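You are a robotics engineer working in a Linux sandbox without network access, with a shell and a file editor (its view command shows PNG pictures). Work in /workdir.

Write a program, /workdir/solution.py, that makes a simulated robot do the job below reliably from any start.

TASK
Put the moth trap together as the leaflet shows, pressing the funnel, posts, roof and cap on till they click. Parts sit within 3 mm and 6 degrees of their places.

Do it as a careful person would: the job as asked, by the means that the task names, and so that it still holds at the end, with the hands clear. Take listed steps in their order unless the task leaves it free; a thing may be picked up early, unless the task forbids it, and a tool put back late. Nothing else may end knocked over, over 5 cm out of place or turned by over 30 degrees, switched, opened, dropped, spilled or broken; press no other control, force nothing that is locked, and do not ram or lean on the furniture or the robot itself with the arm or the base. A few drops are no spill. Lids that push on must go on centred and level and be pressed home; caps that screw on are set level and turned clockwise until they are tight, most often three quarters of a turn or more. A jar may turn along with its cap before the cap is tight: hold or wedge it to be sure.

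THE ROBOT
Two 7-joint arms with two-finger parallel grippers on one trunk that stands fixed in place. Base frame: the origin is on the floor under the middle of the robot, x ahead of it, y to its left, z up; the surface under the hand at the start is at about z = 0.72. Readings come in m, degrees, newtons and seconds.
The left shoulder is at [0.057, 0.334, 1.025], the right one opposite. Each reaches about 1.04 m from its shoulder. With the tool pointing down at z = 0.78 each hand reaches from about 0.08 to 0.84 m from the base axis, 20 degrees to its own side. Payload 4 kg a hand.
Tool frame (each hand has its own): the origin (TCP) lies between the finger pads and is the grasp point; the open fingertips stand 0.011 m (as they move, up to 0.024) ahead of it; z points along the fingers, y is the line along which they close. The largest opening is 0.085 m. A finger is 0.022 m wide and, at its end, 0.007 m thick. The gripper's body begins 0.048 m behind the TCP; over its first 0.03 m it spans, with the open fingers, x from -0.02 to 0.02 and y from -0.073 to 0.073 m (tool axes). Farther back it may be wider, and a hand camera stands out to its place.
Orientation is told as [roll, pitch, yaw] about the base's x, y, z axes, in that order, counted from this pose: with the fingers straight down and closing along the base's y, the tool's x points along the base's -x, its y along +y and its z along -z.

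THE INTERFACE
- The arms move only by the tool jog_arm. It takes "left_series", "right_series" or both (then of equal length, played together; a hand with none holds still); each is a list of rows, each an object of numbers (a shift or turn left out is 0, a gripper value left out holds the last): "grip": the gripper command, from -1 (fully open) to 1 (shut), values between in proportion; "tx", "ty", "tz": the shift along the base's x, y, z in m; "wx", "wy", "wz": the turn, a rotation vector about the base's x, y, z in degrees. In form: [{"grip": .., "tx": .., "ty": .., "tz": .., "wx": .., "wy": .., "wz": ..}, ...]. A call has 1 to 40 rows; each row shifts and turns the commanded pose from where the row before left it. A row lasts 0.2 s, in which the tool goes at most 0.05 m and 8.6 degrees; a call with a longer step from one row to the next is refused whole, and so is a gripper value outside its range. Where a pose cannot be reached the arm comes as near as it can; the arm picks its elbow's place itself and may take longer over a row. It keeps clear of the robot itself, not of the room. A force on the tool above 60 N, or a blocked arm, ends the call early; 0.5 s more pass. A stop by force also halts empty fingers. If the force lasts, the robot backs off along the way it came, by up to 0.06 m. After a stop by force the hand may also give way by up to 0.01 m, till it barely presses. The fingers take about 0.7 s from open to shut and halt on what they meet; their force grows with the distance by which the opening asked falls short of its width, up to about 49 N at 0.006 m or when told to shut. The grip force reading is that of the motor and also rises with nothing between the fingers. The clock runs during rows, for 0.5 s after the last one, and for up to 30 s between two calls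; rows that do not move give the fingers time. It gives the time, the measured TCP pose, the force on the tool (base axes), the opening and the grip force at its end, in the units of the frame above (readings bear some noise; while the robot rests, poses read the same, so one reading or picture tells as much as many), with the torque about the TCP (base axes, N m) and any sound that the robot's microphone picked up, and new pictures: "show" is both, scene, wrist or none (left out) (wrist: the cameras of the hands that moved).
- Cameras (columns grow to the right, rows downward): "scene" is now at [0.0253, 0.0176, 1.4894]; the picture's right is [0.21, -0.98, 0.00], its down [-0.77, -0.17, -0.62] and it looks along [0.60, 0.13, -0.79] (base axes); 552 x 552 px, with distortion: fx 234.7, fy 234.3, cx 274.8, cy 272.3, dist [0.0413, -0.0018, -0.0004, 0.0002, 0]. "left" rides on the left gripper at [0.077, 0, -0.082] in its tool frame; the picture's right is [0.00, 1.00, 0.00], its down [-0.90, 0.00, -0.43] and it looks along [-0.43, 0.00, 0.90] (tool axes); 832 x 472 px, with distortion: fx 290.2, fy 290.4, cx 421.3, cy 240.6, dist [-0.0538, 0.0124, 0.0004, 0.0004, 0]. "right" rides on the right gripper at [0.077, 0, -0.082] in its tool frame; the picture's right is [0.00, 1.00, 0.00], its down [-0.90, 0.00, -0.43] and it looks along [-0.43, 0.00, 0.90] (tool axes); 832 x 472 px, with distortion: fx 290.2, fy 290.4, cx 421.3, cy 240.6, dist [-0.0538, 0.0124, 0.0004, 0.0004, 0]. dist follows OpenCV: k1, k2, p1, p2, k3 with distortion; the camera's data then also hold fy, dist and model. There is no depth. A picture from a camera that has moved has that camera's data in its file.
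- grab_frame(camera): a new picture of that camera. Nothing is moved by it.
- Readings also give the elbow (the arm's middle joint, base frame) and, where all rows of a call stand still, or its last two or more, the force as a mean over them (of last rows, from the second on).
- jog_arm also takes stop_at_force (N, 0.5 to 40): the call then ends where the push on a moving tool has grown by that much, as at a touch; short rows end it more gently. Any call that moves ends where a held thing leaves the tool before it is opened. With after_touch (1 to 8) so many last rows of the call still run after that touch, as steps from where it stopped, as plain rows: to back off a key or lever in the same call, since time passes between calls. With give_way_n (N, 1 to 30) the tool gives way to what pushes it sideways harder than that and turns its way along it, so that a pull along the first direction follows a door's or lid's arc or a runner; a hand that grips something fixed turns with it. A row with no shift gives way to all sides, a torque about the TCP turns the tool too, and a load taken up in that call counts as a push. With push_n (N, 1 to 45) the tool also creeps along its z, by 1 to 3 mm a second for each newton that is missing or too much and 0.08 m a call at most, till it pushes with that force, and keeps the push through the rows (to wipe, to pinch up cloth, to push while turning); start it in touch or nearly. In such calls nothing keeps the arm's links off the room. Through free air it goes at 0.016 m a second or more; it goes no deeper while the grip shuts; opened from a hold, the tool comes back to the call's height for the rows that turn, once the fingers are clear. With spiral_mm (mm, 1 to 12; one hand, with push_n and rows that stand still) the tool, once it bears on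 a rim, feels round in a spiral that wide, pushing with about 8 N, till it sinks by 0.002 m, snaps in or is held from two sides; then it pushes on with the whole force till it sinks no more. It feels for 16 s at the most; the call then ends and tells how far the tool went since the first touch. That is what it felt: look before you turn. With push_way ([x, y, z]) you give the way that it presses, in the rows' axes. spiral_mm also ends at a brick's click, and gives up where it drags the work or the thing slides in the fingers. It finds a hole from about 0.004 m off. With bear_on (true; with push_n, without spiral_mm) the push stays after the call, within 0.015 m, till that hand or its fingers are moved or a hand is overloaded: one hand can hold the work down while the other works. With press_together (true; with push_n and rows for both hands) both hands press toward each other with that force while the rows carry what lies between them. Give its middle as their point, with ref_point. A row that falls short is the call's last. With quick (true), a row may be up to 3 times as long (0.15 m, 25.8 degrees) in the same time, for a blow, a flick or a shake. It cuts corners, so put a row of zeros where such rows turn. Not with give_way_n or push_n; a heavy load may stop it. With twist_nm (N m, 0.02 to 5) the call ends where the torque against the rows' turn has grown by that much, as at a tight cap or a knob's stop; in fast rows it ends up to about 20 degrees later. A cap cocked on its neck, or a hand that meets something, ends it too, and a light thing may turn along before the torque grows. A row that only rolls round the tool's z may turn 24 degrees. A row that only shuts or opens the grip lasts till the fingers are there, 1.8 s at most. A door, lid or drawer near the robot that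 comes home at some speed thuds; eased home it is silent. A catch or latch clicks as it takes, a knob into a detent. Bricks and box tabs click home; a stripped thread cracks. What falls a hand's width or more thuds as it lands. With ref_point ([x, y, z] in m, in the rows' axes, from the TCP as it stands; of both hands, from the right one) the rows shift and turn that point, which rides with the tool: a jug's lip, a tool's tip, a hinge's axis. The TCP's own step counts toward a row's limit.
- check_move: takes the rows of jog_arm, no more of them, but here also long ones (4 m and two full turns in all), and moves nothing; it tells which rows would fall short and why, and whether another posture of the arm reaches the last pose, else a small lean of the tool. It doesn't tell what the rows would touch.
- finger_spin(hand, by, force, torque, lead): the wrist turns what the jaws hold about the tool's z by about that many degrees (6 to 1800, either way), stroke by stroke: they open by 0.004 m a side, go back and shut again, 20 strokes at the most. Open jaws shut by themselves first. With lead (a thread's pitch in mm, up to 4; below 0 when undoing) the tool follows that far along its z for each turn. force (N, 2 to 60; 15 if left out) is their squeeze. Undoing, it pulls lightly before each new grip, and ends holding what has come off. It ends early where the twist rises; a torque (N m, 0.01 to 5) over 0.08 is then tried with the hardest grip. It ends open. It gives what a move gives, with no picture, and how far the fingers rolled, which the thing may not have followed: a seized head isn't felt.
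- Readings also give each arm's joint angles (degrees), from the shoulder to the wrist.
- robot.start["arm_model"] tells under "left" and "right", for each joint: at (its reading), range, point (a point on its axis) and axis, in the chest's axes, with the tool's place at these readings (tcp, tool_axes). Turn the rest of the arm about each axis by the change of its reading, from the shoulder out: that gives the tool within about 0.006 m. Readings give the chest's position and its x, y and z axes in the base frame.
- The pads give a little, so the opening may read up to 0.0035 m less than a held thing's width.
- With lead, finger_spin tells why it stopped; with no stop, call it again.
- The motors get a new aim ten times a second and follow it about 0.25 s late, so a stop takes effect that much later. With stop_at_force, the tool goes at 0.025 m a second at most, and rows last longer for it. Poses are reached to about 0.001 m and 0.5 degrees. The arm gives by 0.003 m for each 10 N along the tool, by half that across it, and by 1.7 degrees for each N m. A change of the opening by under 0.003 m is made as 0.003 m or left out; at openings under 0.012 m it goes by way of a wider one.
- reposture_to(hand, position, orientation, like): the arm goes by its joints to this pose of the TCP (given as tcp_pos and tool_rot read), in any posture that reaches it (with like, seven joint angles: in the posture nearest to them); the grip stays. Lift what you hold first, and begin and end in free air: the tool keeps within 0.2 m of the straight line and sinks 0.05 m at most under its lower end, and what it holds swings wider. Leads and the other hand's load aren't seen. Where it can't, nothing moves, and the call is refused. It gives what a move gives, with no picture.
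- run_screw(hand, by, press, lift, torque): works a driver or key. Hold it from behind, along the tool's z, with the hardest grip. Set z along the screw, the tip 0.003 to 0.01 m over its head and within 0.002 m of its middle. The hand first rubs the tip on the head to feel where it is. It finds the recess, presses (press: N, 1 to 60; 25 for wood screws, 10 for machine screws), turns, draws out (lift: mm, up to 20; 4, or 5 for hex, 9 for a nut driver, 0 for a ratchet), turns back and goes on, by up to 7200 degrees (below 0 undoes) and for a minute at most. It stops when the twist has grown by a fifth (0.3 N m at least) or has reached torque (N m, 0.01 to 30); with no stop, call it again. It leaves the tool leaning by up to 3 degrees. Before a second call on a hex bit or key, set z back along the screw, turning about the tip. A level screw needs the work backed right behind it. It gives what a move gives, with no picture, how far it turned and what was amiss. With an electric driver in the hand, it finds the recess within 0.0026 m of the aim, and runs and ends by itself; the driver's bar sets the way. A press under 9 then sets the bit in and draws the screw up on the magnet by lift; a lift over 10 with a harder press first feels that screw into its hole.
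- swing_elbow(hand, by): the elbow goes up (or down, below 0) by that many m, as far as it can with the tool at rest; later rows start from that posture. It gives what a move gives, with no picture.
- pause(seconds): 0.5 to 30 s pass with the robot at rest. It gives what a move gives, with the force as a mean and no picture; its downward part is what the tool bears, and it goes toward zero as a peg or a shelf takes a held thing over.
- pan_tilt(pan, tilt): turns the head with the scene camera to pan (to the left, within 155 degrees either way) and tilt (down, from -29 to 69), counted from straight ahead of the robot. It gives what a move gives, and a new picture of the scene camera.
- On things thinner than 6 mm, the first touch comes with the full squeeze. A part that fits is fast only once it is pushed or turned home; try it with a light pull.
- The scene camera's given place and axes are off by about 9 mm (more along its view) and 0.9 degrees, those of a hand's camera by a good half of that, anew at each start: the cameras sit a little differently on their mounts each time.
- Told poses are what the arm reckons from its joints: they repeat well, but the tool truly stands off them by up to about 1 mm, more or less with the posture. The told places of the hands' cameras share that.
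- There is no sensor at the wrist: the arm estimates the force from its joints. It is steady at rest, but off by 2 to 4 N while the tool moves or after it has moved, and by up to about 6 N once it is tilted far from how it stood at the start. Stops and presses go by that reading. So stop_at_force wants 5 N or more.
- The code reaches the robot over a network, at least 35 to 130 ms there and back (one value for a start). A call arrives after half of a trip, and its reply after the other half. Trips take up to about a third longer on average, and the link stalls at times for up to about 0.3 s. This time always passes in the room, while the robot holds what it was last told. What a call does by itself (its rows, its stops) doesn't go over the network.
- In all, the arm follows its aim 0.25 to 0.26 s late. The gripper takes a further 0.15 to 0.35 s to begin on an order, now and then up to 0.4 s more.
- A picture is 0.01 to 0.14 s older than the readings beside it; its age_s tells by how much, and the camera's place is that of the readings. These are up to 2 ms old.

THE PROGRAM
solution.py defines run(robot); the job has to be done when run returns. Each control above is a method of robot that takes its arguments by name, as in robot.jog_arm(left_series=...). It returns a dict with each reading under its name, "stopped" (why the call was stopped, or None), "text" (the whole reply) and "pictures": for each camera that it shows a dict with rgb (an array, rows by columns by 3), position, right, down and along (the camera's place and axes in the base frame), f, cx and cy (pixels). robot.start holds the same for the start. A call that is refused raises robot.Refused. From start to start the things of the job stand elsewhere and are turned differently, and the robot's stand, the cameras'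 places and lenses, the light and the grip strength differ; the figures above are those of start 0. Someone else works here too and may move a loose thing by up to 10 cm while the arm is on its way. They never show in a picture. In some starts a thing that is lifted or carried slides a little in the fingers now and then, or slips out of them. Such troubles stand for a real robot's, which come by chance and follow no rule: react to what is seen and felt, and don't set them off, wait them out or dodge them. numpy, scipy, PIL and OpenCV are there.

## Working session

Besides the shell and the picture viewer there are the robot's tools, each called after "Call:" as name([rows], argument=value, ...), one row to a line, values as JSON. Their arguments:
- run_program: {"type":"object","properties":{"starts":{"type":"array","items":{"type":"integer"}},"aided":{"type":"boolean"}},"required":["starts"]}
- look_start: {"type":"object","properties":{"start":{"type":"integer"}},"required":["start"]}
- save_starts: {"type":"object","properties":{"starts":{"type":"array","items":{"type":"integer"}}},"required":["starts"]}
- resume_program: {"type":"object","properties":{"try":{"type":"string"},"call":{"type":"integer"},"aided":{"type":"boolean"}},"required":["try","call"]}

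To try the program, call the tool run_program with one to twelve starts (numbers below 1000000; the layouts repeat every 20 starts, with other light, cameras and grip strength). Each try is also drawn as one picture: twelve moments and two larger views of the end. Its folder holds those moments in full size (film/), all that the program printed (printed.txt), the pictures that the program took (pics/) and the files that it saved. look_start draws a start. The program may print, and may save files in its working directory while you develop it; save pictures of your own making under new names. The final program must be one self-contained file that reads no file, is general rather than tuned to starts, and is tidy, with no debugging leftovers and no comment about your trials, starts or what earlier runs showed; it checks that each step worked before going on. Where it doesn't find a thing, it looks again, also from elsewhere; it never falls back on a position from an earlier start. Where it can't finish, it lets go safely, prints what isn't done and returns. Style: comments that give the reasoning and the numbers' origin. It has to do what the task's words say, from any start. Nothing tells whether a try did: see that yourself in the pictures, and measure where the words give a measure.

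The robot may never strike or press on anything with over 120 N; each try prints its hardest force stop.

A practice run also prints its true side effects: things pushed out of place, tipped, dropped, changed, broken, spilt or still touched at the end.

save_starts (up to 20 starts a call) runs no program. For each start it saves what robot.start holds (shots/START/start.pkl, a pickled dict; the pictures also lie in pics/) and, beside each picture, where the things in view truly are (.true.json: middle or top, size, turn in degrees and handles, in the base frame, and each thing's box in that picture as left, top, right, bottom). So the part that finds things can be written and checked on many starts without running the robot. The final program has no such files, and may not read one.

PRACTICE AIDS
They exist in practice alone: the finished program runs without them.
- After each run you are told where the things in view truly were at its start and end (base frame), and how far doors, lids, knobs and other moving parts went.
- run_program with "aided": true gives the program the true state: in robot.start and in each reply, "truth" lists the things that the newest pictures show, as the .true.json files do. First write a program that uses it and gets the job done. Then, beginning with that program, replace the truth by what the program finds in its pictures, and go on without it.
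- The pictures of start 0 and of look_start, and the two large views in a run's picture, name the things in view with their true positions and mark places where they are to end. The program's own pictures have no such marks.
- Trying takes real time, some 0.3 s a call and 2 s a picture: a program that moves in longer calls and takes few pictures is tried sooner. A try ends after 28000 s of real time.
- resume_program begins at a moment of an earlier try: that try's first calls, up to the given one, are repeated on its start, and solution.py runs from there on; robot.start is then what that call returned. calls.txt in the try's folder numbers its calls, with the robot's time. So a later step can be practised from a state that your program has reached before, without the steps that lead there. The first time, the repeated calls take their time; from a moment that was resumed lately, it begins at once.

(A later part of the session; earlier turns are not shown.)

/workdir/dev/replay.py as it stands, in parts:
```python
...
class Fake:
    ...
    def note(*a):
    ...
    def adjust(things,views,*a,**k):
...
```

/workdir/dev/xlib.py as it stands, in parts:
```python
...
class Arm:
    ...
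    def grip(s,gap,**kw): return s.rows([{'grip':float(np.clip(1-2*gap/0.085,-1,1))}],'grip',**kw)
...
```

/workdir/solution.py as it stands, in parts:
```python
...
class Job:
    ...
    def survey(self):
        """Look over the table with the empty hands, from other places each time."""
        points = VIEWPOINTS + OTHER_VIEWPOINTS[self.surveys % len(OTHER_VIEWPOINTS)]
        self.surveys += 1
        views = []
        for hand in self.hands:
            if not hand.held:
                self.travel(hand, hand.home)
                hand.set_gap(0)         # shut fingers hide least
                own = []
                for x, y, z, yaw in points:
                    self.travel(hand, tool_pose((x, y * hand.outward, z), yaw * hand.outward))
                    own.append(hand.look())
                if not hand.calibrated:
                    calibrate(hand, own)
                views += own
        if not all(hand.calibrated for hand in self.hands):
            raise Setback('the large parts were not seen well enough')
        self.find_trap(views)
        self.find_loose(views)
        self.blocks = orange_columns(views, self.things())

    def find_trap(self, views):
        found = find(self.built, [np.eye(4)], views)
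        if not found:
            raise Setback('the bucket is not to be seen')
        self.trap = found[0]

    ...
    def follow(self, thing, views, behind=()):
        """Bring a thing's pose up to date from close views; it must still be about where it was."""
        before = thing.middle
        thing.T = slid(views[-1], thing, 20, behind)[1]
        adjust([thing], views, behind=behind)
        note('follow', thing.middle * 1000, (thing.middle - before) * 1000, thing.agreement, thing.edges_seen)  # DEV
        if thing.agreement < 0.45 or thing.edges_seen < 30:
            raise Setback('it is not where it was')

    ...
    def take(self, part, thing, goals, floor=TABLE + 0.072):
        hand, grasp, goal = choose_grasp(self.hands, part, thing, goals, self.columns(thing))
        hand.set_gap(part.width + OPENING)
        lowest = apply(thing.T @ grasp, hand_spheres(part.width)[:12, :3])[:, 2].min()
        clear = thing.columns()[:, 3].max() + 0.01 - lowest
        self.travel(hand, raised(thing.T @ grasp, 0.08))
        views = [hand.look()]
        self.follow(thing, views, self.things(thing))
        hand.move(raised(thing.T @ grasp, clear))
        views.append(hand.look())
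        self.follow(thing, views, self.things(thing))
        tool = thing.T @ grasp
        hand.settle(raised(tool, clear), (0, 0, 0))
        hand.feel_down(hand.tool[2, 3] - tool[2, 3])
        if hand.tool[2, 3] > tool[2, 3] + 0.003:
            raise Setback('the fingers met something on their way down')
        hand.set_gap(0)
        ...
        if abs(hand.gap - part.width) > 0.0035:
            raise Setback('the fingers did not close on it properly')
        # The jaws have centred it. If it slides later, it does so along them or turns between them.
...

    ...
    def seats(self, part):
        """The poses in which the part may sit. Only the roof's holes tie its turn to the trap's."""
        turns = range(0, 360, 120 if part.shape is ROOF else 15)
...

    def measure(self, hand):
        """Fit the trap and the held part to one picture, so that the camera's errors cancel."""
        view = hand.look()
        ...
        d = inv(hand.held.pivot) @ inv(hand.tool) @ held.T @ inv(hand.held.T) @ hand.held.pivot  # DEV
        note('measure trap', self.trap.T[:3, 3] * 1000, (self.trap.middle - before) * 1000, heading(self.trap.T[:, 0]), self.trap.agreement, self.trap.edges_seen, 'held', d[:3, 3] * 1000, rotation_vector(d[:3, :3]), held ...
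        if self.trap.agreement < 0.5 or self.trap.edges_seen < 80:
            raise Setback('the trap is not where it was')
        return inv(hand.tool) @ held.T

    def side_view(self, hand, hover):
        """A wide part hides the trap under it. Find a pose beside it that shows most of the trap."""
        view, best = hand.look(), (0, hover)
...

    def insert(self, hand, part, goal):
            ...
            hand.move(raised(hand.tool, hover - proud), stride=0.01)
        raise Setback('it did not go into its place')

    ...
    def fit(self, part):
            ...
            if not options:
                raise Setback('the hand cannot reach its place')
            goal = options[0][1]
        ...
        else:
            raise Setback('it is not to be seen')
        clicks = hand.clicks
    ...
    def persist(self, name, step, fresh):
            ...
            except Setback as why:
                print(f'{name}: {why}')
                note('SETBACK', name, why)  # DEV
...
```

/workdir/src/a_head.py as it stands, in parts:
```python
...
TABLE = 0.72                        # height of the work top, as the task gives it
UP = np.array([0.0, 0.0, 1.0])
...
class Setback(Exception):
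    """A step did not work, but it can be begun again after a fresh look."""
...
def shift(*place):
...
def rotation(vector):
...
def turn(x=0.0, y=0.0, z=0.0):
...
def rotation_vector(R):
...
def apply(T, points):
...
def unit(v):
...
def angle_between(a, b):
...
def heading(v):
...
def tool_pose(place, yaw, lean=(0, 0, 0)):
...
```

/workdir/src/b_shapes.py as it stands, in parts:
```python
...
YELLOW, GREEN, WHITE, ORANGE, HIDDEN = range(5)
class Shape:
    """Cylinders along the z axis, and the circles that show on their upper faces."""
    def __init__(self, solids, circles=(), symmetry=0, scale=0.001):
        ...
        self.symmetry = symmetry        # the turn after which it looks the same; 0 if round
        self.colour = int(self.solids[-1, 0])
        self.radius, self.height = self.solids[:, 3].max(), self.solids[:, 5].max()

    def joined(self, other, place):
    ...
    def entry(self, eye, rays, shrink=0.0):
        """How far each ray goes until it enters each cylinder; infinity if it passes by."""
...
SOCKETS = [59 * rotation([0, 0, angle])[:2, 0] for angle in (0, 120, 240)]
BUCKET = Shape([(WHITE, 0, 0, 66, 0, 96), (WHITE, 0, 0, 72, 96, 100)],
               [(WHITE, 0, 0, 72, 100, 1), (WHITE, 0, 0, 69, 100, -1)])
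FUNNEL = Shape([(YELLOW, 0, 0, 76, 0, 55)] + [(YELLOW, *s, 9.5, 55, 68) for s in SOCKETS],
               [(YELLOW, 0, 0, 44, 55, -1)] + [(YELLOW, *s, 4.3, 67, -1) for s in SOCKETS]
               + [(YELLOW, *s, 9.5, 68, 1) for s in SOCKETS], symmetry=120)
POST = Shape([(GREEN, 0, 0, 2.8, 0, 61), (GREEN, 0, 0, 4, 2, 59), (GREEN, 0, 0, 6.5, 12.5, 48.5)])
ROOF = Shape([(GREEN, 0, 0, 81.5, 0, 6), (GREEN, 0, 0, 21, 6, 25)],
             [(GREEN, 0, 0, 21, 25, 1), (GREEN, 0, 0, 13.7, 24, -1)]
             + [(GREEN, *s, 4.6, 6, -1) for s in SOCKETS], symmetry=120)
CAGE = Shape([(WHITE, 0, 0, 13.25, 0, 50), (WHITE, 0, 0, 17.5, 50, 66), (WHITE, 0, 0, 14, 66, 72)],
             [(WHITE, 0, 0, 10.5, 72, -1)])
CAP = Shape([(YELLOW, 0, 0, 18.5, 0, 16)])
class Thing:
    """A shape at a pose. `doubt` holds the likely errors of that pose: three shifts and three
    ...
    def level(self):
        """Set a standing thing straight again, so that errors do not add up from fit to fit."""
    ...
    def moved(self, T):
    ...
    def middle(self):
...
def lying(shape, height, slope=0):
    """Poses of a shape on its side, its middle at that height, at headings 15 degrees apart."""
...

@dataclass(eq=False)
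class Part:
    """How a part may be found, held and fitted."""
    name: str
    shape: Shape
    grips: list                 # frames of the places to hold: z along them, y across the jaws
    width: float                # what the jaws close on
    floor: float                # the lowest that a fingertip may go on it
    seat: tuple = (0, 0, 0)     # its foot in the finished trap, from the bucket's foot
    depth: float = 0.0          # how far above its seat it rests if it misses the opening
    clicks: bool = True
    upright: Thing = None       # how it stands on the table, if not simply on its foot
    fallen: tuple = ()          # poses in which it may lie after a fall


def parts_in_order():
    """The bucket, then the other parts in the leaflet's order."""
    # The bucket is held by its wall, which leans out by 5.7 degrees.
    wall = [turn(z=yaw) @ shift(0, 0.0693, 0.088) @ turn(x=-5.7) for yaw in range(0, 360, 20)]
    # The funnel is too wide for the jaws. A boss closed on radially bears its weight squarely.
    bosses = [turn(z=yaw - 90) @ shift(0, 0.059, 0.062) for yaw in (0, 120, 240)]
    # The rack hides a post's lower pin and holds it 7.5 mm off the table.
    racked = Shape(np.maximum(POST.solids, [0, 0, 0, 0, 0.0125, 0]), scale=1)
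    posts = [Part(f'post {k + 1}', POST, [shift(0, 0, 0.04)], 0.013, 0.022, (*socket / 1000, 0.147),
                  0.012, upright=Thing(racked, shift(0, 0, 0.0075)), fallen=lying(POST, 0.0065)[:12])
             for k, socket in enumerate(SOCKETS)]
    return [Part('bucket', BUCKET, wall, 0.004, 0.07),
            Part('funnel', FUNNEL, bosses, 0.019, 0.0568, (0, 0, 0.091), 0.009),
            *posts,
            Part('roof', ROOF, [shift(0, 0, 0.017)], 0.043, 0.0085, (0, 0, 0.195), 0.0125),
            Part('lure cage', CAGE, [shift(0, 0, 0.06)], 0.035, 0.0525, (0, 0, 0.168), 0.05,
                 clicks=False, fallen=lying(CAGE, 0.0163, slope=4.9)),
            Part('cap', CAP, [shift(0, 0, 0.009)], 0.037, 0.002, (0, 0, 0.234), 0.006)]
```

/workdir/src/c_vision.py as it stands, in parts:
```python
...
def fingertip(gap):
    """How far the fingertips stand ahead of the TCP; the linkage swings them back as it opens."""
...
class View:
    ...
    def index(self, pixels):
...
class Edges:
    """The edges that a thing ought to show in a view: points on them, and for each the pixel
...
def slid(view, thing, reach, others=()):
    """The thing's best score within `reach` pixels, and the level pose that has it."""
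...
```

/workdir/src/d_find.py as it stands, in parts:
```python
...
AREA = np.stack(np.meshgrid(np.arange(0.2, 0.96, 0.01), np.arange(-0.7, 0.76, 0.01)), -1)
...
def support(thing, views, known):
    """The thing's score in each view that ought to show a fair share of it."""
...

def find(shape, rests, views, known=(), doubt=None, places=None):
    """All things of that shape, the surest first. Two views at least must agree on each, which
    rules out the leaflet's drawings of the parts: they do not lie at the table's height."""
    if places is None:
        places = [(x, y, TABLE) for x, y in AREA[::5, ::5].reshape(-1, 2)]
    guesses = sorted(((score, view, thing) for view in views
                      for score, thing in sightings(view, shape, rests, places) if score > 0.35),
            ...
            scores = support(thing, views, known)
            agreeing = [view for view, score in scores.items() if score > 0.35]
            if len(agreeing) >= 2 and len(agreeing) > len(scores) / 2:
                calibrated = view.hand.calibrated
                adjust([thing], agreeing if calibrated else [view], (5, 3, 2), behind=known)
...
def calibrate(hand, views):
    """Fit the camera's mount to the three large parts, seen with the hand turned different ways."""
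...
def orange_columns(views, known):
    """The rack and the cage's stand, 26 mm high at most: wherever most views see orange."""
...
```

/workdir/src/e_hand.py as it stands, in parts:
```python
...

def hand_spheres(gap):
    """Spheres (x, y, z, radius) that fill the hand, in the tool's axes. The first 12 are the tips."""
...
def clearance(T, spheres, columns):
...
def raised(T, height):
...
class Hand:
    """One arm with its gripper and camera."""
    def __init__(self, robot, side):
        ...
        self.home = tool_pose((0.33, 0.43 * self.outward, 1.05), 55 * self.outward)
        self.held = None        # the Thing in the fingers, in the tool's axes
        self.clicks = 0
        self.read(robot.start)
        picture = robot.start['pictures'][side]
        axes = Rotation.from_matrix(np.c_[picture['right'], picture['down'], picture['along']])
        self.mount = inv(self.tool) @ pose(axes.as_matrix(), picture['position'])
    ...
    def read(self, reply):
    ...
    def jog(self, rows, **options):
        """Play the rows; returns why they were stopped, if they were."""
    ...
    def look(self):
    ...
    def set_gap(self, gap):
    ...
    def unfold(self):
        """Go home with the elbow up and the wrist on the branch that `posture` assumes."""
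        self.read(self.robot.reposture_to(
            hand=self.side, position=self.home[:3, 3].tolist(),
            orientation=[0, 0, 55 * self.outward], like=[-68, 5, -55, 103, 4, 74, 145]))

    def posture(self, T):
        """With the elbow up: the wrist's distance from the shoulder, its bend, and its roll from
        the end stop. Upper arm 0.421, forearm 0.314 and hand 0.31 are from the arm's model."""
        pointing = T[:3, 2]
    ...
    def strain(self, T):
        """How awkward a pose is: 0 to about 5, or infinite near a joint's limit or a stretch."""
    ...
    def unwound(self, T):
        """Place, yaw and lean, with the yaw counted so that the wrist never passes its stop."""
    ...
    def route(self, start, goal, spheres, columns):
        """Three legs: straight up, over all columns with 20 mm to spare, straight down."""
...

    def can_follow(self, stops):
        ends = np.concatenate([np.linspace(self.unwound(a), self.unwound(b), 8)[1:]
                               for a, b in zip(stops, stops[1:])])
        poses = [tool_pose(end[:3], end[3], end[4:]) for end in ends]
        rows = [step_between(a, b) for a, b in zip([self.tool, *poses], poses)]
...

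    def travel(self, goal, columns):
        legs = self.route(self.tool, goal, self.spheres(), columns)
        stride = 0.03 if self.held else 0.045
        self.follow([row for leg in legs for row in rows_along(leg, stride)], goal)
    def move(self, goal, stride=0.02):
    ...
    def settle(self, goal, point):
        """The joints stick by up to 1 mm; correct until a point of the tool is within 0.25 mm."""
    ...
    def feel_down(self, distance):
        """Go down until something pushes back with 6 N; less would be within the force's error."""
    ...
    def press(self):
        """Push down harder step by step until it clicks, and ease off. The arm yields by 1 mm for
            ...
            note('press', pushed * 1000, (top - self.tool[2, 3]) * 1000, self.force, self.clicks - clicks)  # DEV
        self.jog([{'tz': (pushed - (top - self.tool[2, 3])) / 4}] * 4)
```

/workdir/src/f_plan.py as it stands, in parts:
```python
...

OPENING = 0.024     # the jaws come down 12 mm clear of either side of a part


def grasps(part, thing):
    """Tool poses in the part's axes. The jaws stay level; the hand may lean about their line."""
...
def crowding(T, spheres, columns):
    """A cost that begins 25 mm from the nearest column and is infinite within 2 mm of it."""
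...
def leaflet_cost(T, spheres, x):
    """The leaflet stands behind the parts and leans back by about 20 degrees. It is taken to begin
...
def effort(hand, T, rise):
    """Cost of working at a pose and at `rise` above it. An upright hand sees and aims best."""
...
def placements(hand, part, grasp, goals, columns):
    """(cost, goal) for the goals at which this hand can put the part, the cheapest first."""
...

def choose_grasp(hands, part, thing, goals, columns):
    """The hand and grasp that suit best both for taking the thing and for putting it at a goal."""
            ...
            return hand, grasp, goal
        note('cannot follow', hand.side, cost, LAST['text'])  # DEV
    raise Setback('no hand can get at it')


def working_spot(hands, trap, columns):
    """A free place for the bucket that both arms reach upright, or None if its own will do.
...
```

```bash
cd /workdir && python - <<'EOF'
import re
def sub(path,a,b,n=1):
    s=open(path).read(); assert s.count(a)>=1,(path,a); open(path,'w').write(s.replace(a,b,n))
p='src/b_shapes.py'
sub(p,"(GREEN, 0, 0, 21, 6, 25)]","(GREEN, 0, 0, 22, 6, 25)]")
sub(p,"[(GREEN, 0, 0, 21, 25, 1), (GREEN, 0, 0, 13.7, 24, -1)]","[(GREEN, 0, 0, 21.8, 25, 1), (GREEN, 0, 0, 13.6, 24, -1)]")
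sub(p,"(WHITE, 0, 0, 13.25, 0, 50), (WHITE, 0, 0, 17.5, 50, 66)","(WHITE, 0, 0, 13.25, 0, 51), (WHITE, 0, 0, 17.5, 51, 66)")
sub(p,"""        self.colour = int(self.solids[-1, 0])
""","""        self.colour = int(self.solids[self.solids[:, 3].argmax(), 0])
""")
s=open(p).read()
s=s[:s.index('@dataclass')]+'''@dataclass(eq=False)
class Part:
    """How a part may be found, held and fitted."""
    name: str
    shape: Shape
    grips: list                 # frames of the places to hold: z along them, y across the jaws
    width: float                # what the jaws close on
    floor: float                # the lowest that a fingertip may go on it
    seat: tuple = (0, 0, 0)     # its foot in the finished trap, from the bucket's foot
    depth: float = 0.0          # how far above its seat it rests if it misses the opening
    face: tuple = ()            # the jaws' gap and the height at which their tips can press on it
    clicks: bool = True
    upright: Thing = None       # how it stands on the table, if not simply on its foot
    fallen: tuple = ()          # poses in which it may lie after a fall


def parts_in_order():
    """The bucket, then the other parts in the leaflet's order."""
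    # The bucket is held by its wall, which leans out by 5.7 degrees.
    wall = [turn(z=yaw) @ shift(0, 0.0693, 0.088) @ turn(x=-5.7) for yaw in range(0, 360, 20)]
    # The funnel is too wide for the jaws. A boss closed on radially bears its weight squarely.
    bosses = [turn(z=yaw - 90) @ shift(0, 0.059, 0.062) for yaw in (0, 120, 240)]
    # The rack hides a post's lower pin and holds it 7.5 mm off the table.
    racked = Shape(np.maximum(POST.solids, [0, 0, 0, 0, 0.0125, 0]), scale=1)
    posts = [Part(f'post {k + 1}', POST, [shift(0, 0, 0.04)], width=0.013, floor=0.022,
                  seat=(*socket / 1000, 0.147), depth=0.012, face=(0, 0.061),
                  upright=Thing(racked, shift(0, 0, 0.0075)), fallen=lying(POST, 0.0065)[:12])
             for k, socket in enumerate(SOCKETS)]
    return [
        Part('bucket', BUCKET, wall, width=0.004, floor=0.07),
        Part('funnel', FUNNEL, bosses, width=0.019, floor=0.0568,
             seat=(0, 0, 0.091), depth=0.009, face=(0.085, 0.055)),
        *posts,
        Part('roof', ROOF, [shift(0, 0, 0.017)], width=0.044, floor=0.0085,
             seat=(0, 0, 0.1953), depth=0.0125, face=(0.028, 0.025)),
        Part('lure cage', CAGE, [shift(0, 0, 0.06)], width=0.035, floor=0.0525,
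             seat=(0, 0, 0.168), depth=0.052, face=(0.021, 0.072), clicks=False,
             fallen=lying(CAGE, 0.0163, slope=4.9)),
        Part('cap', CAP, [shift(0, 0, 0.009)], width=0.037, floor=0.002,
             seat=(0, 0, 0.234), depth=0.006, face=(0, 0.016))]

'''
open(p,'w').write(s)

p='src/d_find.py'
sub(p,'''def find(shape, rests, views, known=(), doubt=None, places=None):
    """All things of that shape, the surest first. Two views at least must agree on each, which
    rules out the leaflet's drawings of the parts: they do not lie at the table's height."""
    if places is None:
        places = [(x, y, TABLE) for x, y in AREA[::5, ::5].reshape(-1, 2)]
''','''def witnesses(scores):
    """The views that show a thing, if most do and two at least. That rules out the leaflet's
    drawings of the parts, which do not lie at the table's height."""
    agreeing = [view for view, score in scores.items() if score > 0.35]
    return agreeing if len(agreeing) > max(len(scores) / 2, 1) else []


def find(shape, rests, views, known=(), doubt=None):
    """All things of that shape, the surest first."""
    places = [(x, y, TABLE) for x, y in AREA[::5, ::5].reshape(-1, 2)]
''')
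sub(p,'''            agreeing = [view for view, score in scores.items() if score > 0.35]
            if len(agreeing) >= 2 and len(agreeing) > len(scores) / 2:
''','''            if agreeing := witnesses(scores):
''')

p='src/e_hand.py'
sub(p,'''        self.read(self.robot.reposture_to(
            hand=self.side, position=self.home[:3, 3].tolist(),
            orientation=[0, 0, 55 * self.outward], like=[-68, 5, -55, 103, 4, 74, 145]))
''','''        try:
            self.read(self.robot.reposture_to(
                hand=self.side, position=self.home[:3, 3].tolist(),
                orientation=[0, 0, 55 * self.outward], like=[-68, 5, -55, 103, 4, 74, 145]))
        except self.robot.Refused as why:
            print(f'The {self.side} arm stays in the posture it has: {why}')
''')
sub(p,'''        self.held = None        # the Thing in the fingers, in the tool's axes
        self.clicks = 0
''','''        self.held = None        # the Thing in the fingers, in the tool's axes
        self.taken_at = None    # the tool's pose when they closed on it
        self.least_gap = 0.0    # a smaller gap means that it is gone
        self.clicks = 0
''')

p='src/f_plan.py'
s=open(p).read()
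a=s.index('def choose_grasp'); b=s.index('def working_spot')
s=s[:a]+'''def grasp_options(hands, part, thing, goals, columns):
    """(cost, hand, grasp, goal) for the ways to take the thing and put it at one of the goals."""
    spheres = hand_spheres(part.width + OPENING)
    own = np.r_[thing.columns(), [(0, 0, 9, TABLE)]]
    picks = []
    for grasp in grasps(part, thing):
        tool = thing.T @ grasp
        if clearance(tool, spheres[20:], own) > 0.005:
            cost = (crowding(tool, spheres, columns)
                    + leaflet_cost(tool, spheres, thing.middle[0] + part.shape.radius + 0.025))
            picks += [(cost + effort(hand, tool, 0.08), hand, grasp) for hand in hands]
    options = []
    for cost, hand, grasp in sorted(picks, key=lambda pick: pick[0]):
        if cost < np.inf and len(options) < 60:
            options += [(cost + more, hand, grasp, goal)
                        for more, goal in placements(hand, part, grasp, goals, columns)[:1]]
    return options


'''+s[b:]
open(p,'w').write(s)
EOF
cat > src/g_job.py <<'EOF'

# --------------------------------------------------------------------------------- the job

# x, y, z and yaw of the left hand for looking over the table; the right hand mirrors them. The
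# quarter turn between them tells the camera's offset on the hand from the places of the parts.
VIEWPOINTS = np.array([(0.42, 0.22, 1.08, 10), (0.60, 0.20, 1.04, 15),
                       (0.55, -0.02, 1.04, 90), (0.55, 0.20, 1.04, 100)])
OTHER_VIEWPOINTS = np.array([(0, 0, 0, 0), (-0.03, 0.1, 0, 20), (-0.09, -0.04, 0.02, 35)])
LYING_DOUBT = (0.02, 0.02, 0.005, 5, 5, 15)
ATTEMPTS = 7


class Job:
    def __init__(self, robot):
        self.robot = robot
        self.hands = [Hand(robot, side) for side in ('left', 'right')]
        self.bucket, *self.todo = parts_in_order()
        self.built = BUCKET         # the shape of the parts that are finished
        self.trap = None            # those as a Thing, with the next part if it sits on them
        self.loose = {}             # for each shape, the Things of it on the table
        self.blocks = np.zeros((0, 4))
        self.surveys = 0

    # What is where

    def things(self, without=None):
        known = [self.trap, *itertools.chain(*self.loose.values())]
        return [thing for thing in known if thing and thing is not without]

    def columns(self, without=None):
        return np.concatenate([self.blocks] + [thing.columns() for thing in self.things(without)])

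    @property
    def holder(self):
        return next((hand for hand in self.hands if hand.held), None)

    @property
    def next_is_on(self):
        return self.trap.shape is not self.built

    def make_way(self, hand):
        for other in self.hands:
            if other is not hand and norm(other.tool[:3, 3] - other.home[:3, 3]) > 0.02:
                other.travel(other.home, self.columns())

    def travel(self, hand, goal, **options):
        self.make_way(hand)
        hand.travel(goal, self.columns(), **options)

    def survey(self):
        """Look over the table with the empty hands, from other places each time."""
        points = VIEWPOINTS + OTHER_VIEWPOINTS[self.surveys % len(OTHER_VIEWPOINTS)]
        self.surveys += 1
        views = []
        for hand in self.hands:
            if not hand.held:
                self.travel(hand, hand.home)
                hand.set_gap(0)         # shut fingers hide least
                own = []
                for x, y, z, yaw in points:
                    self.travel(hand, tool_pose((x, y * hand.outward, z), yaw * hand.outward))
                    own.append(hand.look())
                if not hand.calibrated:
                    calibrate(hand, own)
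                views += own
        if not all(hand.calibrated for hand in self.hands):
            raise Setback('the large parts were not seen well enough')
        self.find_trap(views)
        self.find_loose(views)
        self.blocks = orange_columns(views, self.things())

    def find_trap(self, views):
        """The next part may be on it already, if it was let go or fell just over its seat."""
        part = self.todo[0]
        before = heading(self.trap.T[:, 0]) if self.trap else 0
        for shape in (self.built.joined(part.shape, part.seat), self.built):
            for trap in find(shape, [np.eye(4)], views)[:1]:
                # The three sockets look alike, so take the turn that is nearest to the last.
                trap.T = trap.T @ turn(z=120 * round((before - heading(trap.T[:, 0])) / 120))
                on_top = Thing(part.shape, trap.T @ shift(*part.seat))
                if shape is self.built or witnesses(support(on_top, views, [Thing(self.built, trap.T)])):
                    self.trap = trap
                    note('found trap', trap.T[:3, 3] * 1000, heading(trap.T[:, 0]), trap.agreement, 'next is on', self.next_is_on)  # DEV
                    return
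        raise Setback('the bucket is not to be seen')

    def find_loose(self, views):
        self.loose = {}
        missing = self.todo[1:] if self.holder or self.next_is_on else self.todo
        for part in sorted(missing, key=lambda part: -part.shape.radius):
            if part.shape not in self.loose:
                wanted = sum(other.shape is part.shape for other in missing)
                standing = part.upright or Thing(part.shape, np.eye(4))
                found = find(standing.shape, [standing.T], views, self.things())
                if len(found) < wanted and part.fallen:
                    found += find(part.shape, part.fallen, views, self.things() + found, LYING_DOUBT)
                self.loose[part.shape] = found[:wanted]
                note('found', part.name, *[np.r_[t.middle * 1000, t.T[2, 2], t.agreement] for t in found])  # DEV

    def follow(self, thing, views, behind=()):
        """Bring a thing's pose up to date from close views; it must still be about where it was."""
        before = thing.middle  # DEV
        thing.T = slid(views[-1], thing, 20, behind)[1]
        adjust([thing], views, behind=behind)
        note('follow', thing.middle * 1000, (thing.middle - before) * 1000, thing.agreement, thing.edges_seen)  # DEV
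        if thing.agreement < 0.45 or thing.edges_seen < 30:
            raise Setback('it is not where it was')

    # Taking and setting down

    def choose_grasp(self, part, things, goals):
        """The cheapest way to bring one of the things to a goal that the arm can really follow."""
        options = [(*option, thing) for thing in things
                   for option in grasp_options(self.hands, part, thing, goals, self.columns(thing))]
        for _, hand, grasp, goal, thing in sorted(options, key=lambda option: option[0])[:30]:
            self.make_way(hand)
            pick, place = thing.T @ grasp, goal @ grasp
            if hand.can_follow([raised(pick, 0.08), pick, raised(pick, 0.08),
                                raised(place, part.depth + 0.025), place]):
                note('plan', part.name, hand.side, _, hand.unwound(pick), hand.unwound(place))  # DEV
                return hand, grasp, goal, thing
            note('cannot follow', hand.side, _, LAST['text'][:150])  # DEV
        raise Setback('no hand can get at it')

    def take(self, part, things, goals):
        hand, grasp, goal, thing = self.choose_grasp(part, things, goals)
        hand.set_gap(part.width + OPENING)
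        lowest = apply(thing.T @ grasp, hand_spheres(part.width)[:12, :3])[:, 2].min()
        clear = thing.columns()[:, 3].max() + 0.01 - lowest
        self.travel(hand, raised(thing.T @ grasp, 0.08))
        views = [hand.look()]
        self.follow(thing, views, self.things(thing))
        hand.move(raised(thing.T @ grasp, clear))
        views.append(hand.look())
        self.follow(thing, views, self.things(thing))
        tool = thing.T @ grasp
        hand.settle(raised(tool, clear), (0, 0, 0))
        hand.feel_down(hand.tool[2, 3] - tool[2, 3])
        if hand.tool[2, 3] > tool[2, 3] + 0.003:
            raise Setback('the fingers met something on their way down')
        hand.set_gap(0)
        note('gripped', hand.gap * 1000, (hand.tool[:3, 3] - tool[:3, 3]) * 1000)  # DEV
        if abs(hand.gap - part.width) > 0.0035:
            hand.set_gap(part.width + OPENING)
            raise Setback('the fingers did not close on it properly')
        # The jaws have centred it. If it slides later, it does so along them or turns between them.
        held = inv(hand.tool) @ thing.T
        x, y, z = min((apply(held, grip[:3, 3]) for grip in part.grips), key=norm)
        hand.held = Thing(part.shape, shift(0, -y, 0) @ held,
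                          (0.0005, 0.0005, 0.002, 1, 1.5, 1.5), shift(x, 0, z))
        hand.least_gap, hand.taken_at = hand.gap - 0.003, hand.tool
        if thing is self.trap:
            self.trap = None
        else:
            self.loose[part.shape].remove(thing)
        return hand, goal

    def set_down(self, hand, tool, **options):
        self.travel(hand, raised(tool, 0.02), **options)
        hand.feel_down(0.025)
        hand.let_go()

    def bring_bucket_near(self):
        spot = working_spot(self.hands, self.trap, self.columns(self.trap))
        if spot is not None:
            goals = [shift(*spot) @ turn(z=yaw) for yaw in range(0, 360, 20)]
            hand, goal = self.take(self.bucket, [self.trap], goals)
            self.set_down(hand, goal @ inv(hand.held.T), floor=TABLE)
            self.trap = Thing(BUCKET, goal)
            self.follow(self.trap, [hand.look()])

    # Fitting

    def seats(self, part):
        """The poses in which the part may sit. Only the roof's holes tie its turn to the trap's."""
        turns = range(0, 360, 120 if part.shape is ROOF else 15)
        return [self.trap.T @ shift(*part.seat) @ turn(z=yaw) for yaw in turns]

    def measure(self, hand):
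        """Fit the trap and the held part to one picture, so that the camera's errors cancel."""
        view = hand.look()
        held = hand.held.moved(hand.tool)
        before = self.trap.middle  # DEV
        self.trap.T = slid(view, self.trap, 20, [held])[1]
        adjust([self.trap, held], [view], (6, 4, 2.5, 2))
        d = inv(hand.held.pivot) @ inv(hand.tool) @ held.T @ inv(hand.held.T) @ hand.held.pivot  # DEV
        note('measure trap', self.trap.T[:3, 3] * 1000, (self.trap.middle - before) * 1000, heading(self.trap.T[:, 0]), self.trap.agreement, self.trap.edges_seen, 'held', d[:3, 3] * 1000, rotation_vector(d[:3, :3]), held.agreement, held.edges_seen)  # DEV
        if self.trap.agreement < 0.5 or self.trap.edges_seen < 80:
            raise Setback('the trap is not where it was')
        return inv(hand.tool) @ held.T

    def side_view(self, hand, hover):
        """A wide part hides the trap under it. Find a pose beside it that shows most of the trap."""
        view, best = hand.look(), (0, hover)
        for yaw in range(0, 360, 30):
            view.tool = shift(*rotation([0, 0, yaw])[:, 0] * 0.13) @ hover
            cost = hand.strain(view.tool) + leaflet_cost(view.tool, hand.spheres(), 0)
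            shown = len(Edges(view, self.trap, [hand.held.moved(view.tool)]).pixels)
            best = max(best, (shown / (10 + cost), view.tool), key=lambda entry: entry[0])
        return best[1]

    def insert(self, hand, part, goal):
        seat = inv(self.trap.T) @ goal
        held = hand.held.T

        def aim(height):
            self.trap.level()
            return raised(self.trap.T @ seat, height) @ inv(held)

        wide = part.shape.radius > 0.05
        hover = part.depth + 0.02
        for nudge in (0, 0, 0.0012, -0.0012):
            self.travel(hand, self.side_view(hand, aim(hover)) if wide else aim(hover))
            held = self.measure(hand)
            if wide:
                self.travel(hand, aim(hover))
            else:
                hand.move(aim(part.depth + 0.008))
                held = self.measure(hand)
            # What one picture leaves least certain is the distance along the camera's view.
            across = shift(*unit(hand.tool[:3, 0] * (1, 1, 0)) * nudge)
            hand.settle(across @ aim(part.depth + 0.003), held[:3, 3])
            hand.feel_down(part.depth + 0.008)
            proud = hand.tool[2, 3] - aim(0)[2, 3]
            note('down', proud * 1000, (apply(hand.tool, held[:3, 3]) - apply(aim(0), held[:3, 3])) * 1000, hand.force)  # DEV
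            if proud < min(0.55 * part.depth, 0.006):
                return
            hand.move(raised(hand.tool, hover - proud), stride=0.01)
        raise Setback('it did not go into its place')

    def put_on(self, part):
        """Take the part, unless it is held already, set it into its seat and let go of it."""
        if hand := self.holder:
            options = placements(hand, part, inv(hand.held.T), self.seats(part), self.columns())
            if not options:
                raise Setback('the hand cannot reach its place')
            goal = options[0][1]
        elif self.loose.get(part.shape):
            hand, goal = self.take(part, self.loose[part.shape], self.seats(part))
        else:
            raise Setback('it is not to be seen')
        self.count_clicks_anew()
        self.insert(hand, part, goal)
        if part.shape is FUNNEL:
            # From now on the sockets tell the trap's turn. Pressed at its boss, the funnel would tip.
            self.trap.T = shift(*self.trap.T[:3, 3]) @ turn(z=heading(hand.tool @ hand.held.T[:, 0]))
        elif part.clicks and not self.clicked:
            hand.press()
        hand.let_go()
        self.trap.shape = self.built.joined(part.shape, part.seat)
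        return hand

    def go_over(self, part):
        """Hold a hand upright 20 mm over the part in the trap, its fingers set for pressing on it.
        Their six turns all pass between the funnel's bosses."""
        gap, height = part.face
        place = apply(self.trap.T, part.seat) + UP * (height + fingertip(gap) + 0.02)
        tools = [tool_pose(place, heading(self.trap.T[:, 0]) + yaw) for yaw in range(0, 360, 60)]
        hand, tool = min(itertools.product(self.hands, tools), key=lambda pair: (
            pair[0].strain(pair[1]) + norm(pair[0].tool[:3, 3] - place) / 0.3))
        self.travel(hand, raised(tool, 0.02))
        hand.set_gap(gap)
        self.follow(self.trap, [hand.look()])
        hand.move(shift(*apply(self.trap.T, part.seat)[:2] - place[:2], 0) @ tool)
        return hand

    def inspect(self, hand, part):
        """See that the part sits within the task's 3 mm and 6 degrees of its place."""
        view = hand.look()
        self.follow(self.trap, [view])
        seat = self.trap.T @ shift(*part.seat)
        placed = Thing(part.shape, seat, (0.002, 0.002, 0.002, 3, 3, 3))
        adjust([placed], [view], behind=[Thing(self.built, self.trap.T)])
        off, tilt = norm(placed.T[:3, 3] - seat[:3, 3]), angle_between(placed.T[:3, 2], UP)
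        note('inspect', off * 1000, tilt, placed.agreement, placed.edges_seen, 'clicked', self.clicked)  # DEV
        if placed.agreement < 0.4 or off > 0.003 or tilt > 6:
            raise Setback('it does not sit in its place')

    def count_clicks_anew(self):
        for hand in self.hands:
            hand.clicks = 0

    @property
    def clicked(self):
        return any(hand.clicks for hand in self.hands)

    def fit_next(self):
        part = self.todo[0]
        hand = self.go_over(part) if self.next_is_on else self.put_on(part)
        self.inspect(hand, part)
        if part.clicks and not self.clicked:
            hand = self.go_over(part)
            hand.feel_down(0.026)
            hand.press()
            hand.move(raised(hand.tool, 0.04))
            self.inspect(hand, part)
            if not self.clicked:
                raise Setback('it did not click')
        self.built = self.trap.shape
        self.todo.remove(part)
        self.count_clicks_anew()

    # Keeping at it

    def put_back(self):
        if hand := self.holder:
            self.set_down(hand, hand.taken_at)

    def persist(self, name, step, look_first=False):
        """Try a step, each time after a fresh look. A held part is kept through one setback;
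        after the second it goes back, to be taken anew."""
        kept = None
        for attempt in range(ATTEMPTS):
            try:
                held = self.holder and self.holder.held
                if held and (held is kept or held.shape is BUCKET):
                    self.put_back()
                kept = held
                if attempt or look_first:
                    self.survey()
                step()
                return True
            except (Setback, self.robot.Refused) as why:
                print(f'{name}: {why}')
                note('SETBACK', name, why)  # DEV
        return False

    def assemble(self):
        for hand in self.hands:
            hand.unfold()
        # If the bucket cannot be moved, the hands may still reach it where it stands.
        look_first = not self.persist('bucket', self.bring_bucket_near, look_first=True)
        while self.todo and self.persist(self.todo[0].name, self.fit_next, look_first):
            look_first = False

    def withdraw(self):
        for step in (self.put_back, lambda: self.make_way(None)):
            try:
                step()
            except (Setback, self.robot.Refused) as why:
                print(f'Withdrawing: {why}')


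def run(robot):
    job = Job(robot)
    try:
        job.assemble()
    finally:
        job.withdraw()
        print('Not fitted: ' + ', '.join(part.name for part in job.todo) if job.todo
              else 'The moth trap is put together.')
EOF
python - <<'EOF'
def sub(path,a,b,n=1):
    s=open(path).read(); assert s.count(a)>=1,(path,a); open(path,'w').write(s.replace(a,b,n))
p='/workdir/src/e_hand.py'
sub(p,'''    def travel(self, goal, columns):
        legs = self.route(self.tool, goal, self.spheres(), columns)
''','''    def travel(self, goal, columns, floor=TABLE + CAGE.height):
        """Someone may have moved things, so as a rule keep above the tallest of the small parts."""
        legs = self.route(self.tool, goal, self.spheres(), np.r_[columns, [(0, 0, 9, floor)]])
''')
sub(p,'''    def can_follow(self, stops):
        ends = np.concatenate([np.linspace(self.unwound(a), self.unwound(b), 8)[1:]
                               for a, b in zip(stops, stops[1:])])
''','''    def can_follow(self, stops):
        ends = np.concatenate([np.linspace(self.unwound(a), self.unwound(b), 8)[1:]
                               for a, b in zip([self.tool, *stops], stops)])
''')
open(p,'a').write('')
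sub(p,'''        self.jog([{'tz': (pushed - (top - self.tool[2, 3])) / 4}] * 4)
''','''        self.jog([{'tz': (pushed - (top - self.tool[2, 3])) / 4}] * 4)

    def let_go(self):
        """Open and rise straight up, until the fingers are 20 mm above what they held."""
        held, self.held = self.held.moved(self.tool), None
        self.set_gap(self.gap + OPENING)
        lowest = apply(self.tool, self.spheres()[:, :3])[:, 2].min()
        self.move(raised(self.tool, held.columns()[:, 3].max() + 0.02 - lowest))
''')
sub(p,'''def hand_spheres(gap):''','''OPENING = 0.024     # the jaws come down 12 mm clear of either side of a part


def hand_spheres(gap):''')
sub('/workdir/src/f_plan.py','''OPENING = 0.024     # the jaws come down 12 mm clear of either side of a part


''','')
EOF
dev/build.sh
```

```text
1261 solution.py
```

Call:
run_program(starts=[21], aided=true)

```text
start 21: the program ran to its end; ended at 419 s after 274 calls; force stops 0; side effects: none; picture: runs/015_start21/film.png
truly, at the start (base frame, m): trap bucket middle [0.73, -0.154, 0.77], turned -113.0 degrees; lure cage middle [0.792, 0.211, 0.756], turned 122.0 degrees; trap funnel middle [0.61, 0.067, 0.754], turned -64.0 degrees; trap post middle [0.444, -0.169, 0.758], turned -76.0 degrees; trap post middle [0.456, -0.218, 0.758], turned -76.0 degrees; trap post middle [0.468, -0.266, 0.758], turned -76.0 degrees; trap roof middle [0.649, -0.396, 0.733], turned -155.0 degrees; cage cap middle [0.78, 0.052, 0.728], turned -66.0 degrees; post rack middle [0.456, -0.218, 0.73], turned -76.0 degrees; cage stand middle [0.59, 0.33, 0.733], turned -90.0 degrees
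truly, at the end (base frame, m): trap bucket middle [0.399, -0.001, 0.77], turned -73.0 degrees; lure cage middle [0.399, -0.001, 0.924], turned 45.0 degrees; trap funnel middle [0.399, -0.001, 0.845], turned -80.0 degrees; trap post middle [0.379, -0.056, 0.897], turned -99.0 degrees; trap roof middle [0.399, -0.001, 0.928], turned -80.0 degrees; cage cap middle [0.399, -0.001, 0.962], turned -147.0 degrees; post rack middle [0.456, -0.218, 0.73], turned -76.0 degrees; cage stand middle [0.59, 0.33, 0.733], turned -90.0 degrees
The moth trap is put together.
calls 275 cpu 18
```

```bash
cd /workdir && grep -v ' press ' runs/015_start21/notes.txt | cut -c1-200
```

```text
24 found trap [ 730.2  -154.33  719.89] -0.03 0.99 next is on False
24 found roof [ 646.93 -395.67  733.28    1.      0.92]
24 found funnel [609.53  66.95 754.26   1.     0.94]
24 found cap [780.09  52.24 727.96   1.     0.95]
24 found lure cage [791.9  210.64 756.51   1.     0.87]
24 found post 1 [ 443.47 -169.41  757.94    1.      0.73] [ 455.15 -217.8   757.92    1.      0.77] [ 467.2  -266.39  758.23    1.      0.71]
25 plan bucket right 0.31 [  0.66  -0.17   0.82 -80.03   1.06  -5.6    0.  ] [  0.35  -0.05   0.82 -40.     4.37  -3.66   0.  ]
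28 follow [ 729.81 -154.08  770.4 ] [-0.41  0.31  0.51] 0.96 209
30 follow [ 729.75 -154.04  770.34] [-0.05  0.04 -0.06] 0.96 394
36 gripped 2.7 [ 0.37 -0.31  0.18]
41 follow [399.54  -0.67 770.54] [-0.46 -0.67  0.54] 0.98 209
43 plan funnel left 0.02 [ 0.56  0.1   0.8  55.71 -0.05  0.1   0.  ] [ 0.36  0.04  0.89 40.   -0.01  0.04  0.  ]
46 follow [609.23  66.84 753.9 ] [-0.3  -0.11 -0.35] 0.93 353
48 follow [609.05  66.81 753.78] [-0.18 -0.02 -0.13] 0.92 644
53 gripped 17.3 [0.22 0.22 0.54]
56 measure trap [399.51  -0.4  720.24] [-0.03  0.28  0.24] 40.0 0.97 191 held [ 0.32  0.45 -0.23] [-0.06  0.01 -0.55] 0.78 208
63 down 0.96 [ 0.2  -0.48  1.04] [-0.7 -1.   2.3]
66 follow [400.2   -0.34 800.35] [0.69 0.05 0.85] 0.84 283
66 inspect 0.05 0.07 0.84 283 clicked False
69 follow [400.18  -0.84 800.48] [-0.02 -0.51  0.13] 0.83 253
81 follow [399.88  -1.28 799.62] [-0.3  -0.44 -0.86] 0.84 253
81 inspect 0.05 0.23 0.84 252 clicked True
83 plan post 1 right 1.65 [  0.47  -0.27   0.78 -75.03   0.04  -0.03   0.  ] [  0.46   0.01   0.92 -50.38  -0.15  -0.09   0.  ]
86 follow [ 467.49 -266.63  757.87] [ 0.29 -0.24 -0.36] 0.59 38
88 follow [ 467.57 -266.63  758.08] [0.08 0.   0.21] 0.67 87
95 gripped 12.9 [0.24 0.24 0.66]
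97 measure trap [400.23  -0.24 719.96] [ 0.26  0.95 -0.04] 9.51 0.83 273 held [-0.1  -0.01 -0.27] [ 0.23  0.25 -0.  ] 0.69 31
99 measure trap [400.23  -0.41 719.68] [-0.05 -0.13 -0.32] 9.55 0.81 265 held [-0.13 -0.02 -0.51] [ 0.16 -0.44  0.  ] 0.72 31
105 down 0.89 [-1.   -0.43  0.89] [-1.5  1.9  2.3]
113 follow [399.25  -0.37 823.77] [-0.84  0.08 -0.23] 0.84 319
113 inspect 1.27 0.21 1.0 57 clicked True
114 plan post 2 right 1.73 [  0.46  -0.22   0.78 -74.97  -0.03  -0.09   0.  ] [  0.36   0.04   0.92 -35.2    0.11   0.02  -0.  ]
117 follow [ 455.3  -218.16  757.88] [ 0.15 -0.35 -0.04] 0.58 37
119 follow [ 455.42 -218.21  758.12] [ 0.12 -0.05  0.24] 0.63 82
126 gripped 12.9 [0.47 0.52 1.12]
128 measure trap [398.79  -0.56 720.25] [-0.19 -0.3   0.25] 10.14 0.88 237 held [-0.16  0.15 -0.13] [-0.29  0.04  0.01] 0.72 36
130 measure trap [399.12  -0.4  720.2 ] [0.22 0.03 0.2 ] 10.31 0.85 214 held [-0.23  0.06 -0.33] [ 0.08 -1.28  0.01] 0.74 32
136 down 1.25 [ 0.27 -0.29  1.25] [-1.  -0.6  3.3]
145 follow [398.28  -0.7  823.96] [-1.   -0.06 -0.04] 0.8 284
145 inspect 1.48 0.11 0.66 37 clicked True
146 plan post 3 right 1.79 [  0.44  -0.17   0.78 -44.91  -0.06  -0.07   0.  ] [  0.38  -0.06   0.92 -49.9    0.11   0.08  -0.  ]
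149 follow [ 443.81 -169.8   757.88] [ 0.34 -0.39 -0.06] 0.78 50
151 follow [ 443.78 -169.78  757.88] [-0.03  0.02  0.  ] 0.79 105
158 gripped 12.9 [-0.78  0.4   0.26]
160 measure trap [397.21  -0.51 720.07] [-0.62  0.21  0.07] 10.12 0.85 339 held [-0.04 -0.06 -0.67] [ 0.14  0.17 -0.  ] 0.68 32
162 measure trap [397.61  -0.59 720.14] [ 0.23 -0.02  0.14] 10.09 0.83 327 held [-0.06 -0.04 -0.66] [ 0.09  0.07 -0.  ] 0.62 30
167 down 1.04 [-0.86  0.17  1.04] [-1.6 -0.5  2.8]
176 follow [397.77  -0.51 824.35] [-0.12 -0.    0.35] 0.81 362
176 inspect 1.14 0.05 0.81 46 clicked True
177 plan roof right 0.12 [   0.65   -0.4     0.75 -125.63    0.43    0.33   -0.  ] [  0.4   -0.     0.95 -50.49  -0.02   0.17   0.  ]
180 follow [ 648.37 -395.18  732.95] [ 1.44  0.49 -0.33] 0.88 239
182 follow [ 648.33 -395.34  732.68] [-0.04 -0.16 -0.26] 0.86 424
186 gripped 43.9 [-0.37  0.46 -0.1 ]
189 measure trap [397.62  -0.44 719.96] [ 0.13  0.32 -0.04] 9.34 0.84 271 held [ 0.5  -0.1   0.55] [ 0.1  -0.41 -0.28] 0.68 134
196 down 11.94 [-0.31  0.64 11.94] [ 0.1 -1.9  1.4]
200 measure trap [397.48  -0.93 719.98] [-0.14 -0.41 -0.02] 9.76 0.86 281 held [ 0.46 -0.09  0.49] [ 0.15 -0.44 -3.57] 0.71 142
206 down 1.3 [-0.01  0.04  1.3 ] [0.5 0.1 4. ]
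215 follow [397.41  -0.03 830.52] [-0.35  0.57  0.37] 0.82 183
215 inspect 0.04 0.28 0.82 166 clicked True
217 plan lure cage left 5.58 [  0.79   0.21   0.8  148.01 -11.61 -19.01   0.  ] [  0.4    0.     0.97  69.9  -20.49   7.77   0.  ]
220 follow [791.55 209.89 756.14] [-0.35 -0.75 -0.38] 1.0 91
222 follow [791.61 209.88 756.54] [ 0.06 -0.01  0.4 ] 0.96 174
229 gripped 34.7 [-0.78 -0.35 -1.16]
231 measure trap [398.03  -1.2  720.49] [ 0.58 -1.14  0.49] 10.16 0.99 148 held [ 0.19  0.54 -0.38] [ 0.73 -0.1   0.65] 0.81 56
233 measure trap [398.09  -1.35 720.46] [ 0.07 -0.16  0.46] 9.98 0.94 135 held [ 0.27  0.55 -0.58] [ 0.72 -0.23  0.65] 0.81 56
239 down 2.32 [ 0.66 -0.02  2.33] [-1.4  0.9  2.9]
242 follow [397.73  -1.47 840.85] [-0.34 -0.14  0.85] 0.82 156
242 inspect 1.2 0.23 1.0 66 clicked False
243 plan cap left 6.55 [  0.78   0.05   0.75 150.01 -10.99 -19.11   0.  ] [  0.4    0.     0.98  69.9  -20.9    7.94   0.  ]
246 follow [780.39  51.54 727.8 ] [ 0.29 -0.71 -0.16] 0.92 59
248 follow [780.41  51.56 728.01] [0.03 0.03 0.21] 0.93 117
255 gripped 36.7 [ 0.   0.5 -0.5]
257 measure trap [397.93  -1.53 720.19] [0.27 0.11 0.19] 10.11 0.84 113 held [-0.08  0.54  0.38] [ 0.12 -1.1   0.13] 1.0 44
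259 measure trap [397.9   -1.32 720.15] [-0.03  0.2   0.15] 10.02 0.85 111 held [-0.09  0.51  0.37] [ 0.22 -0.87  0.22] 1.0 44
265 down 1.51 [ 0.11 -0.39  1.52] [-0.9  0.   4. ]
274 follow [398.11  -1.17 845.48] [ 0.15 -0.01  0.48] 0.83 115
274 inspect 0.66 0.57 1.0 56 clicked True
```

```bash
cd /workdir && python dev/replay.py 015 -q 179,181,188,199,230,232
```

```text
end of log (234, 'jog_arm')
```

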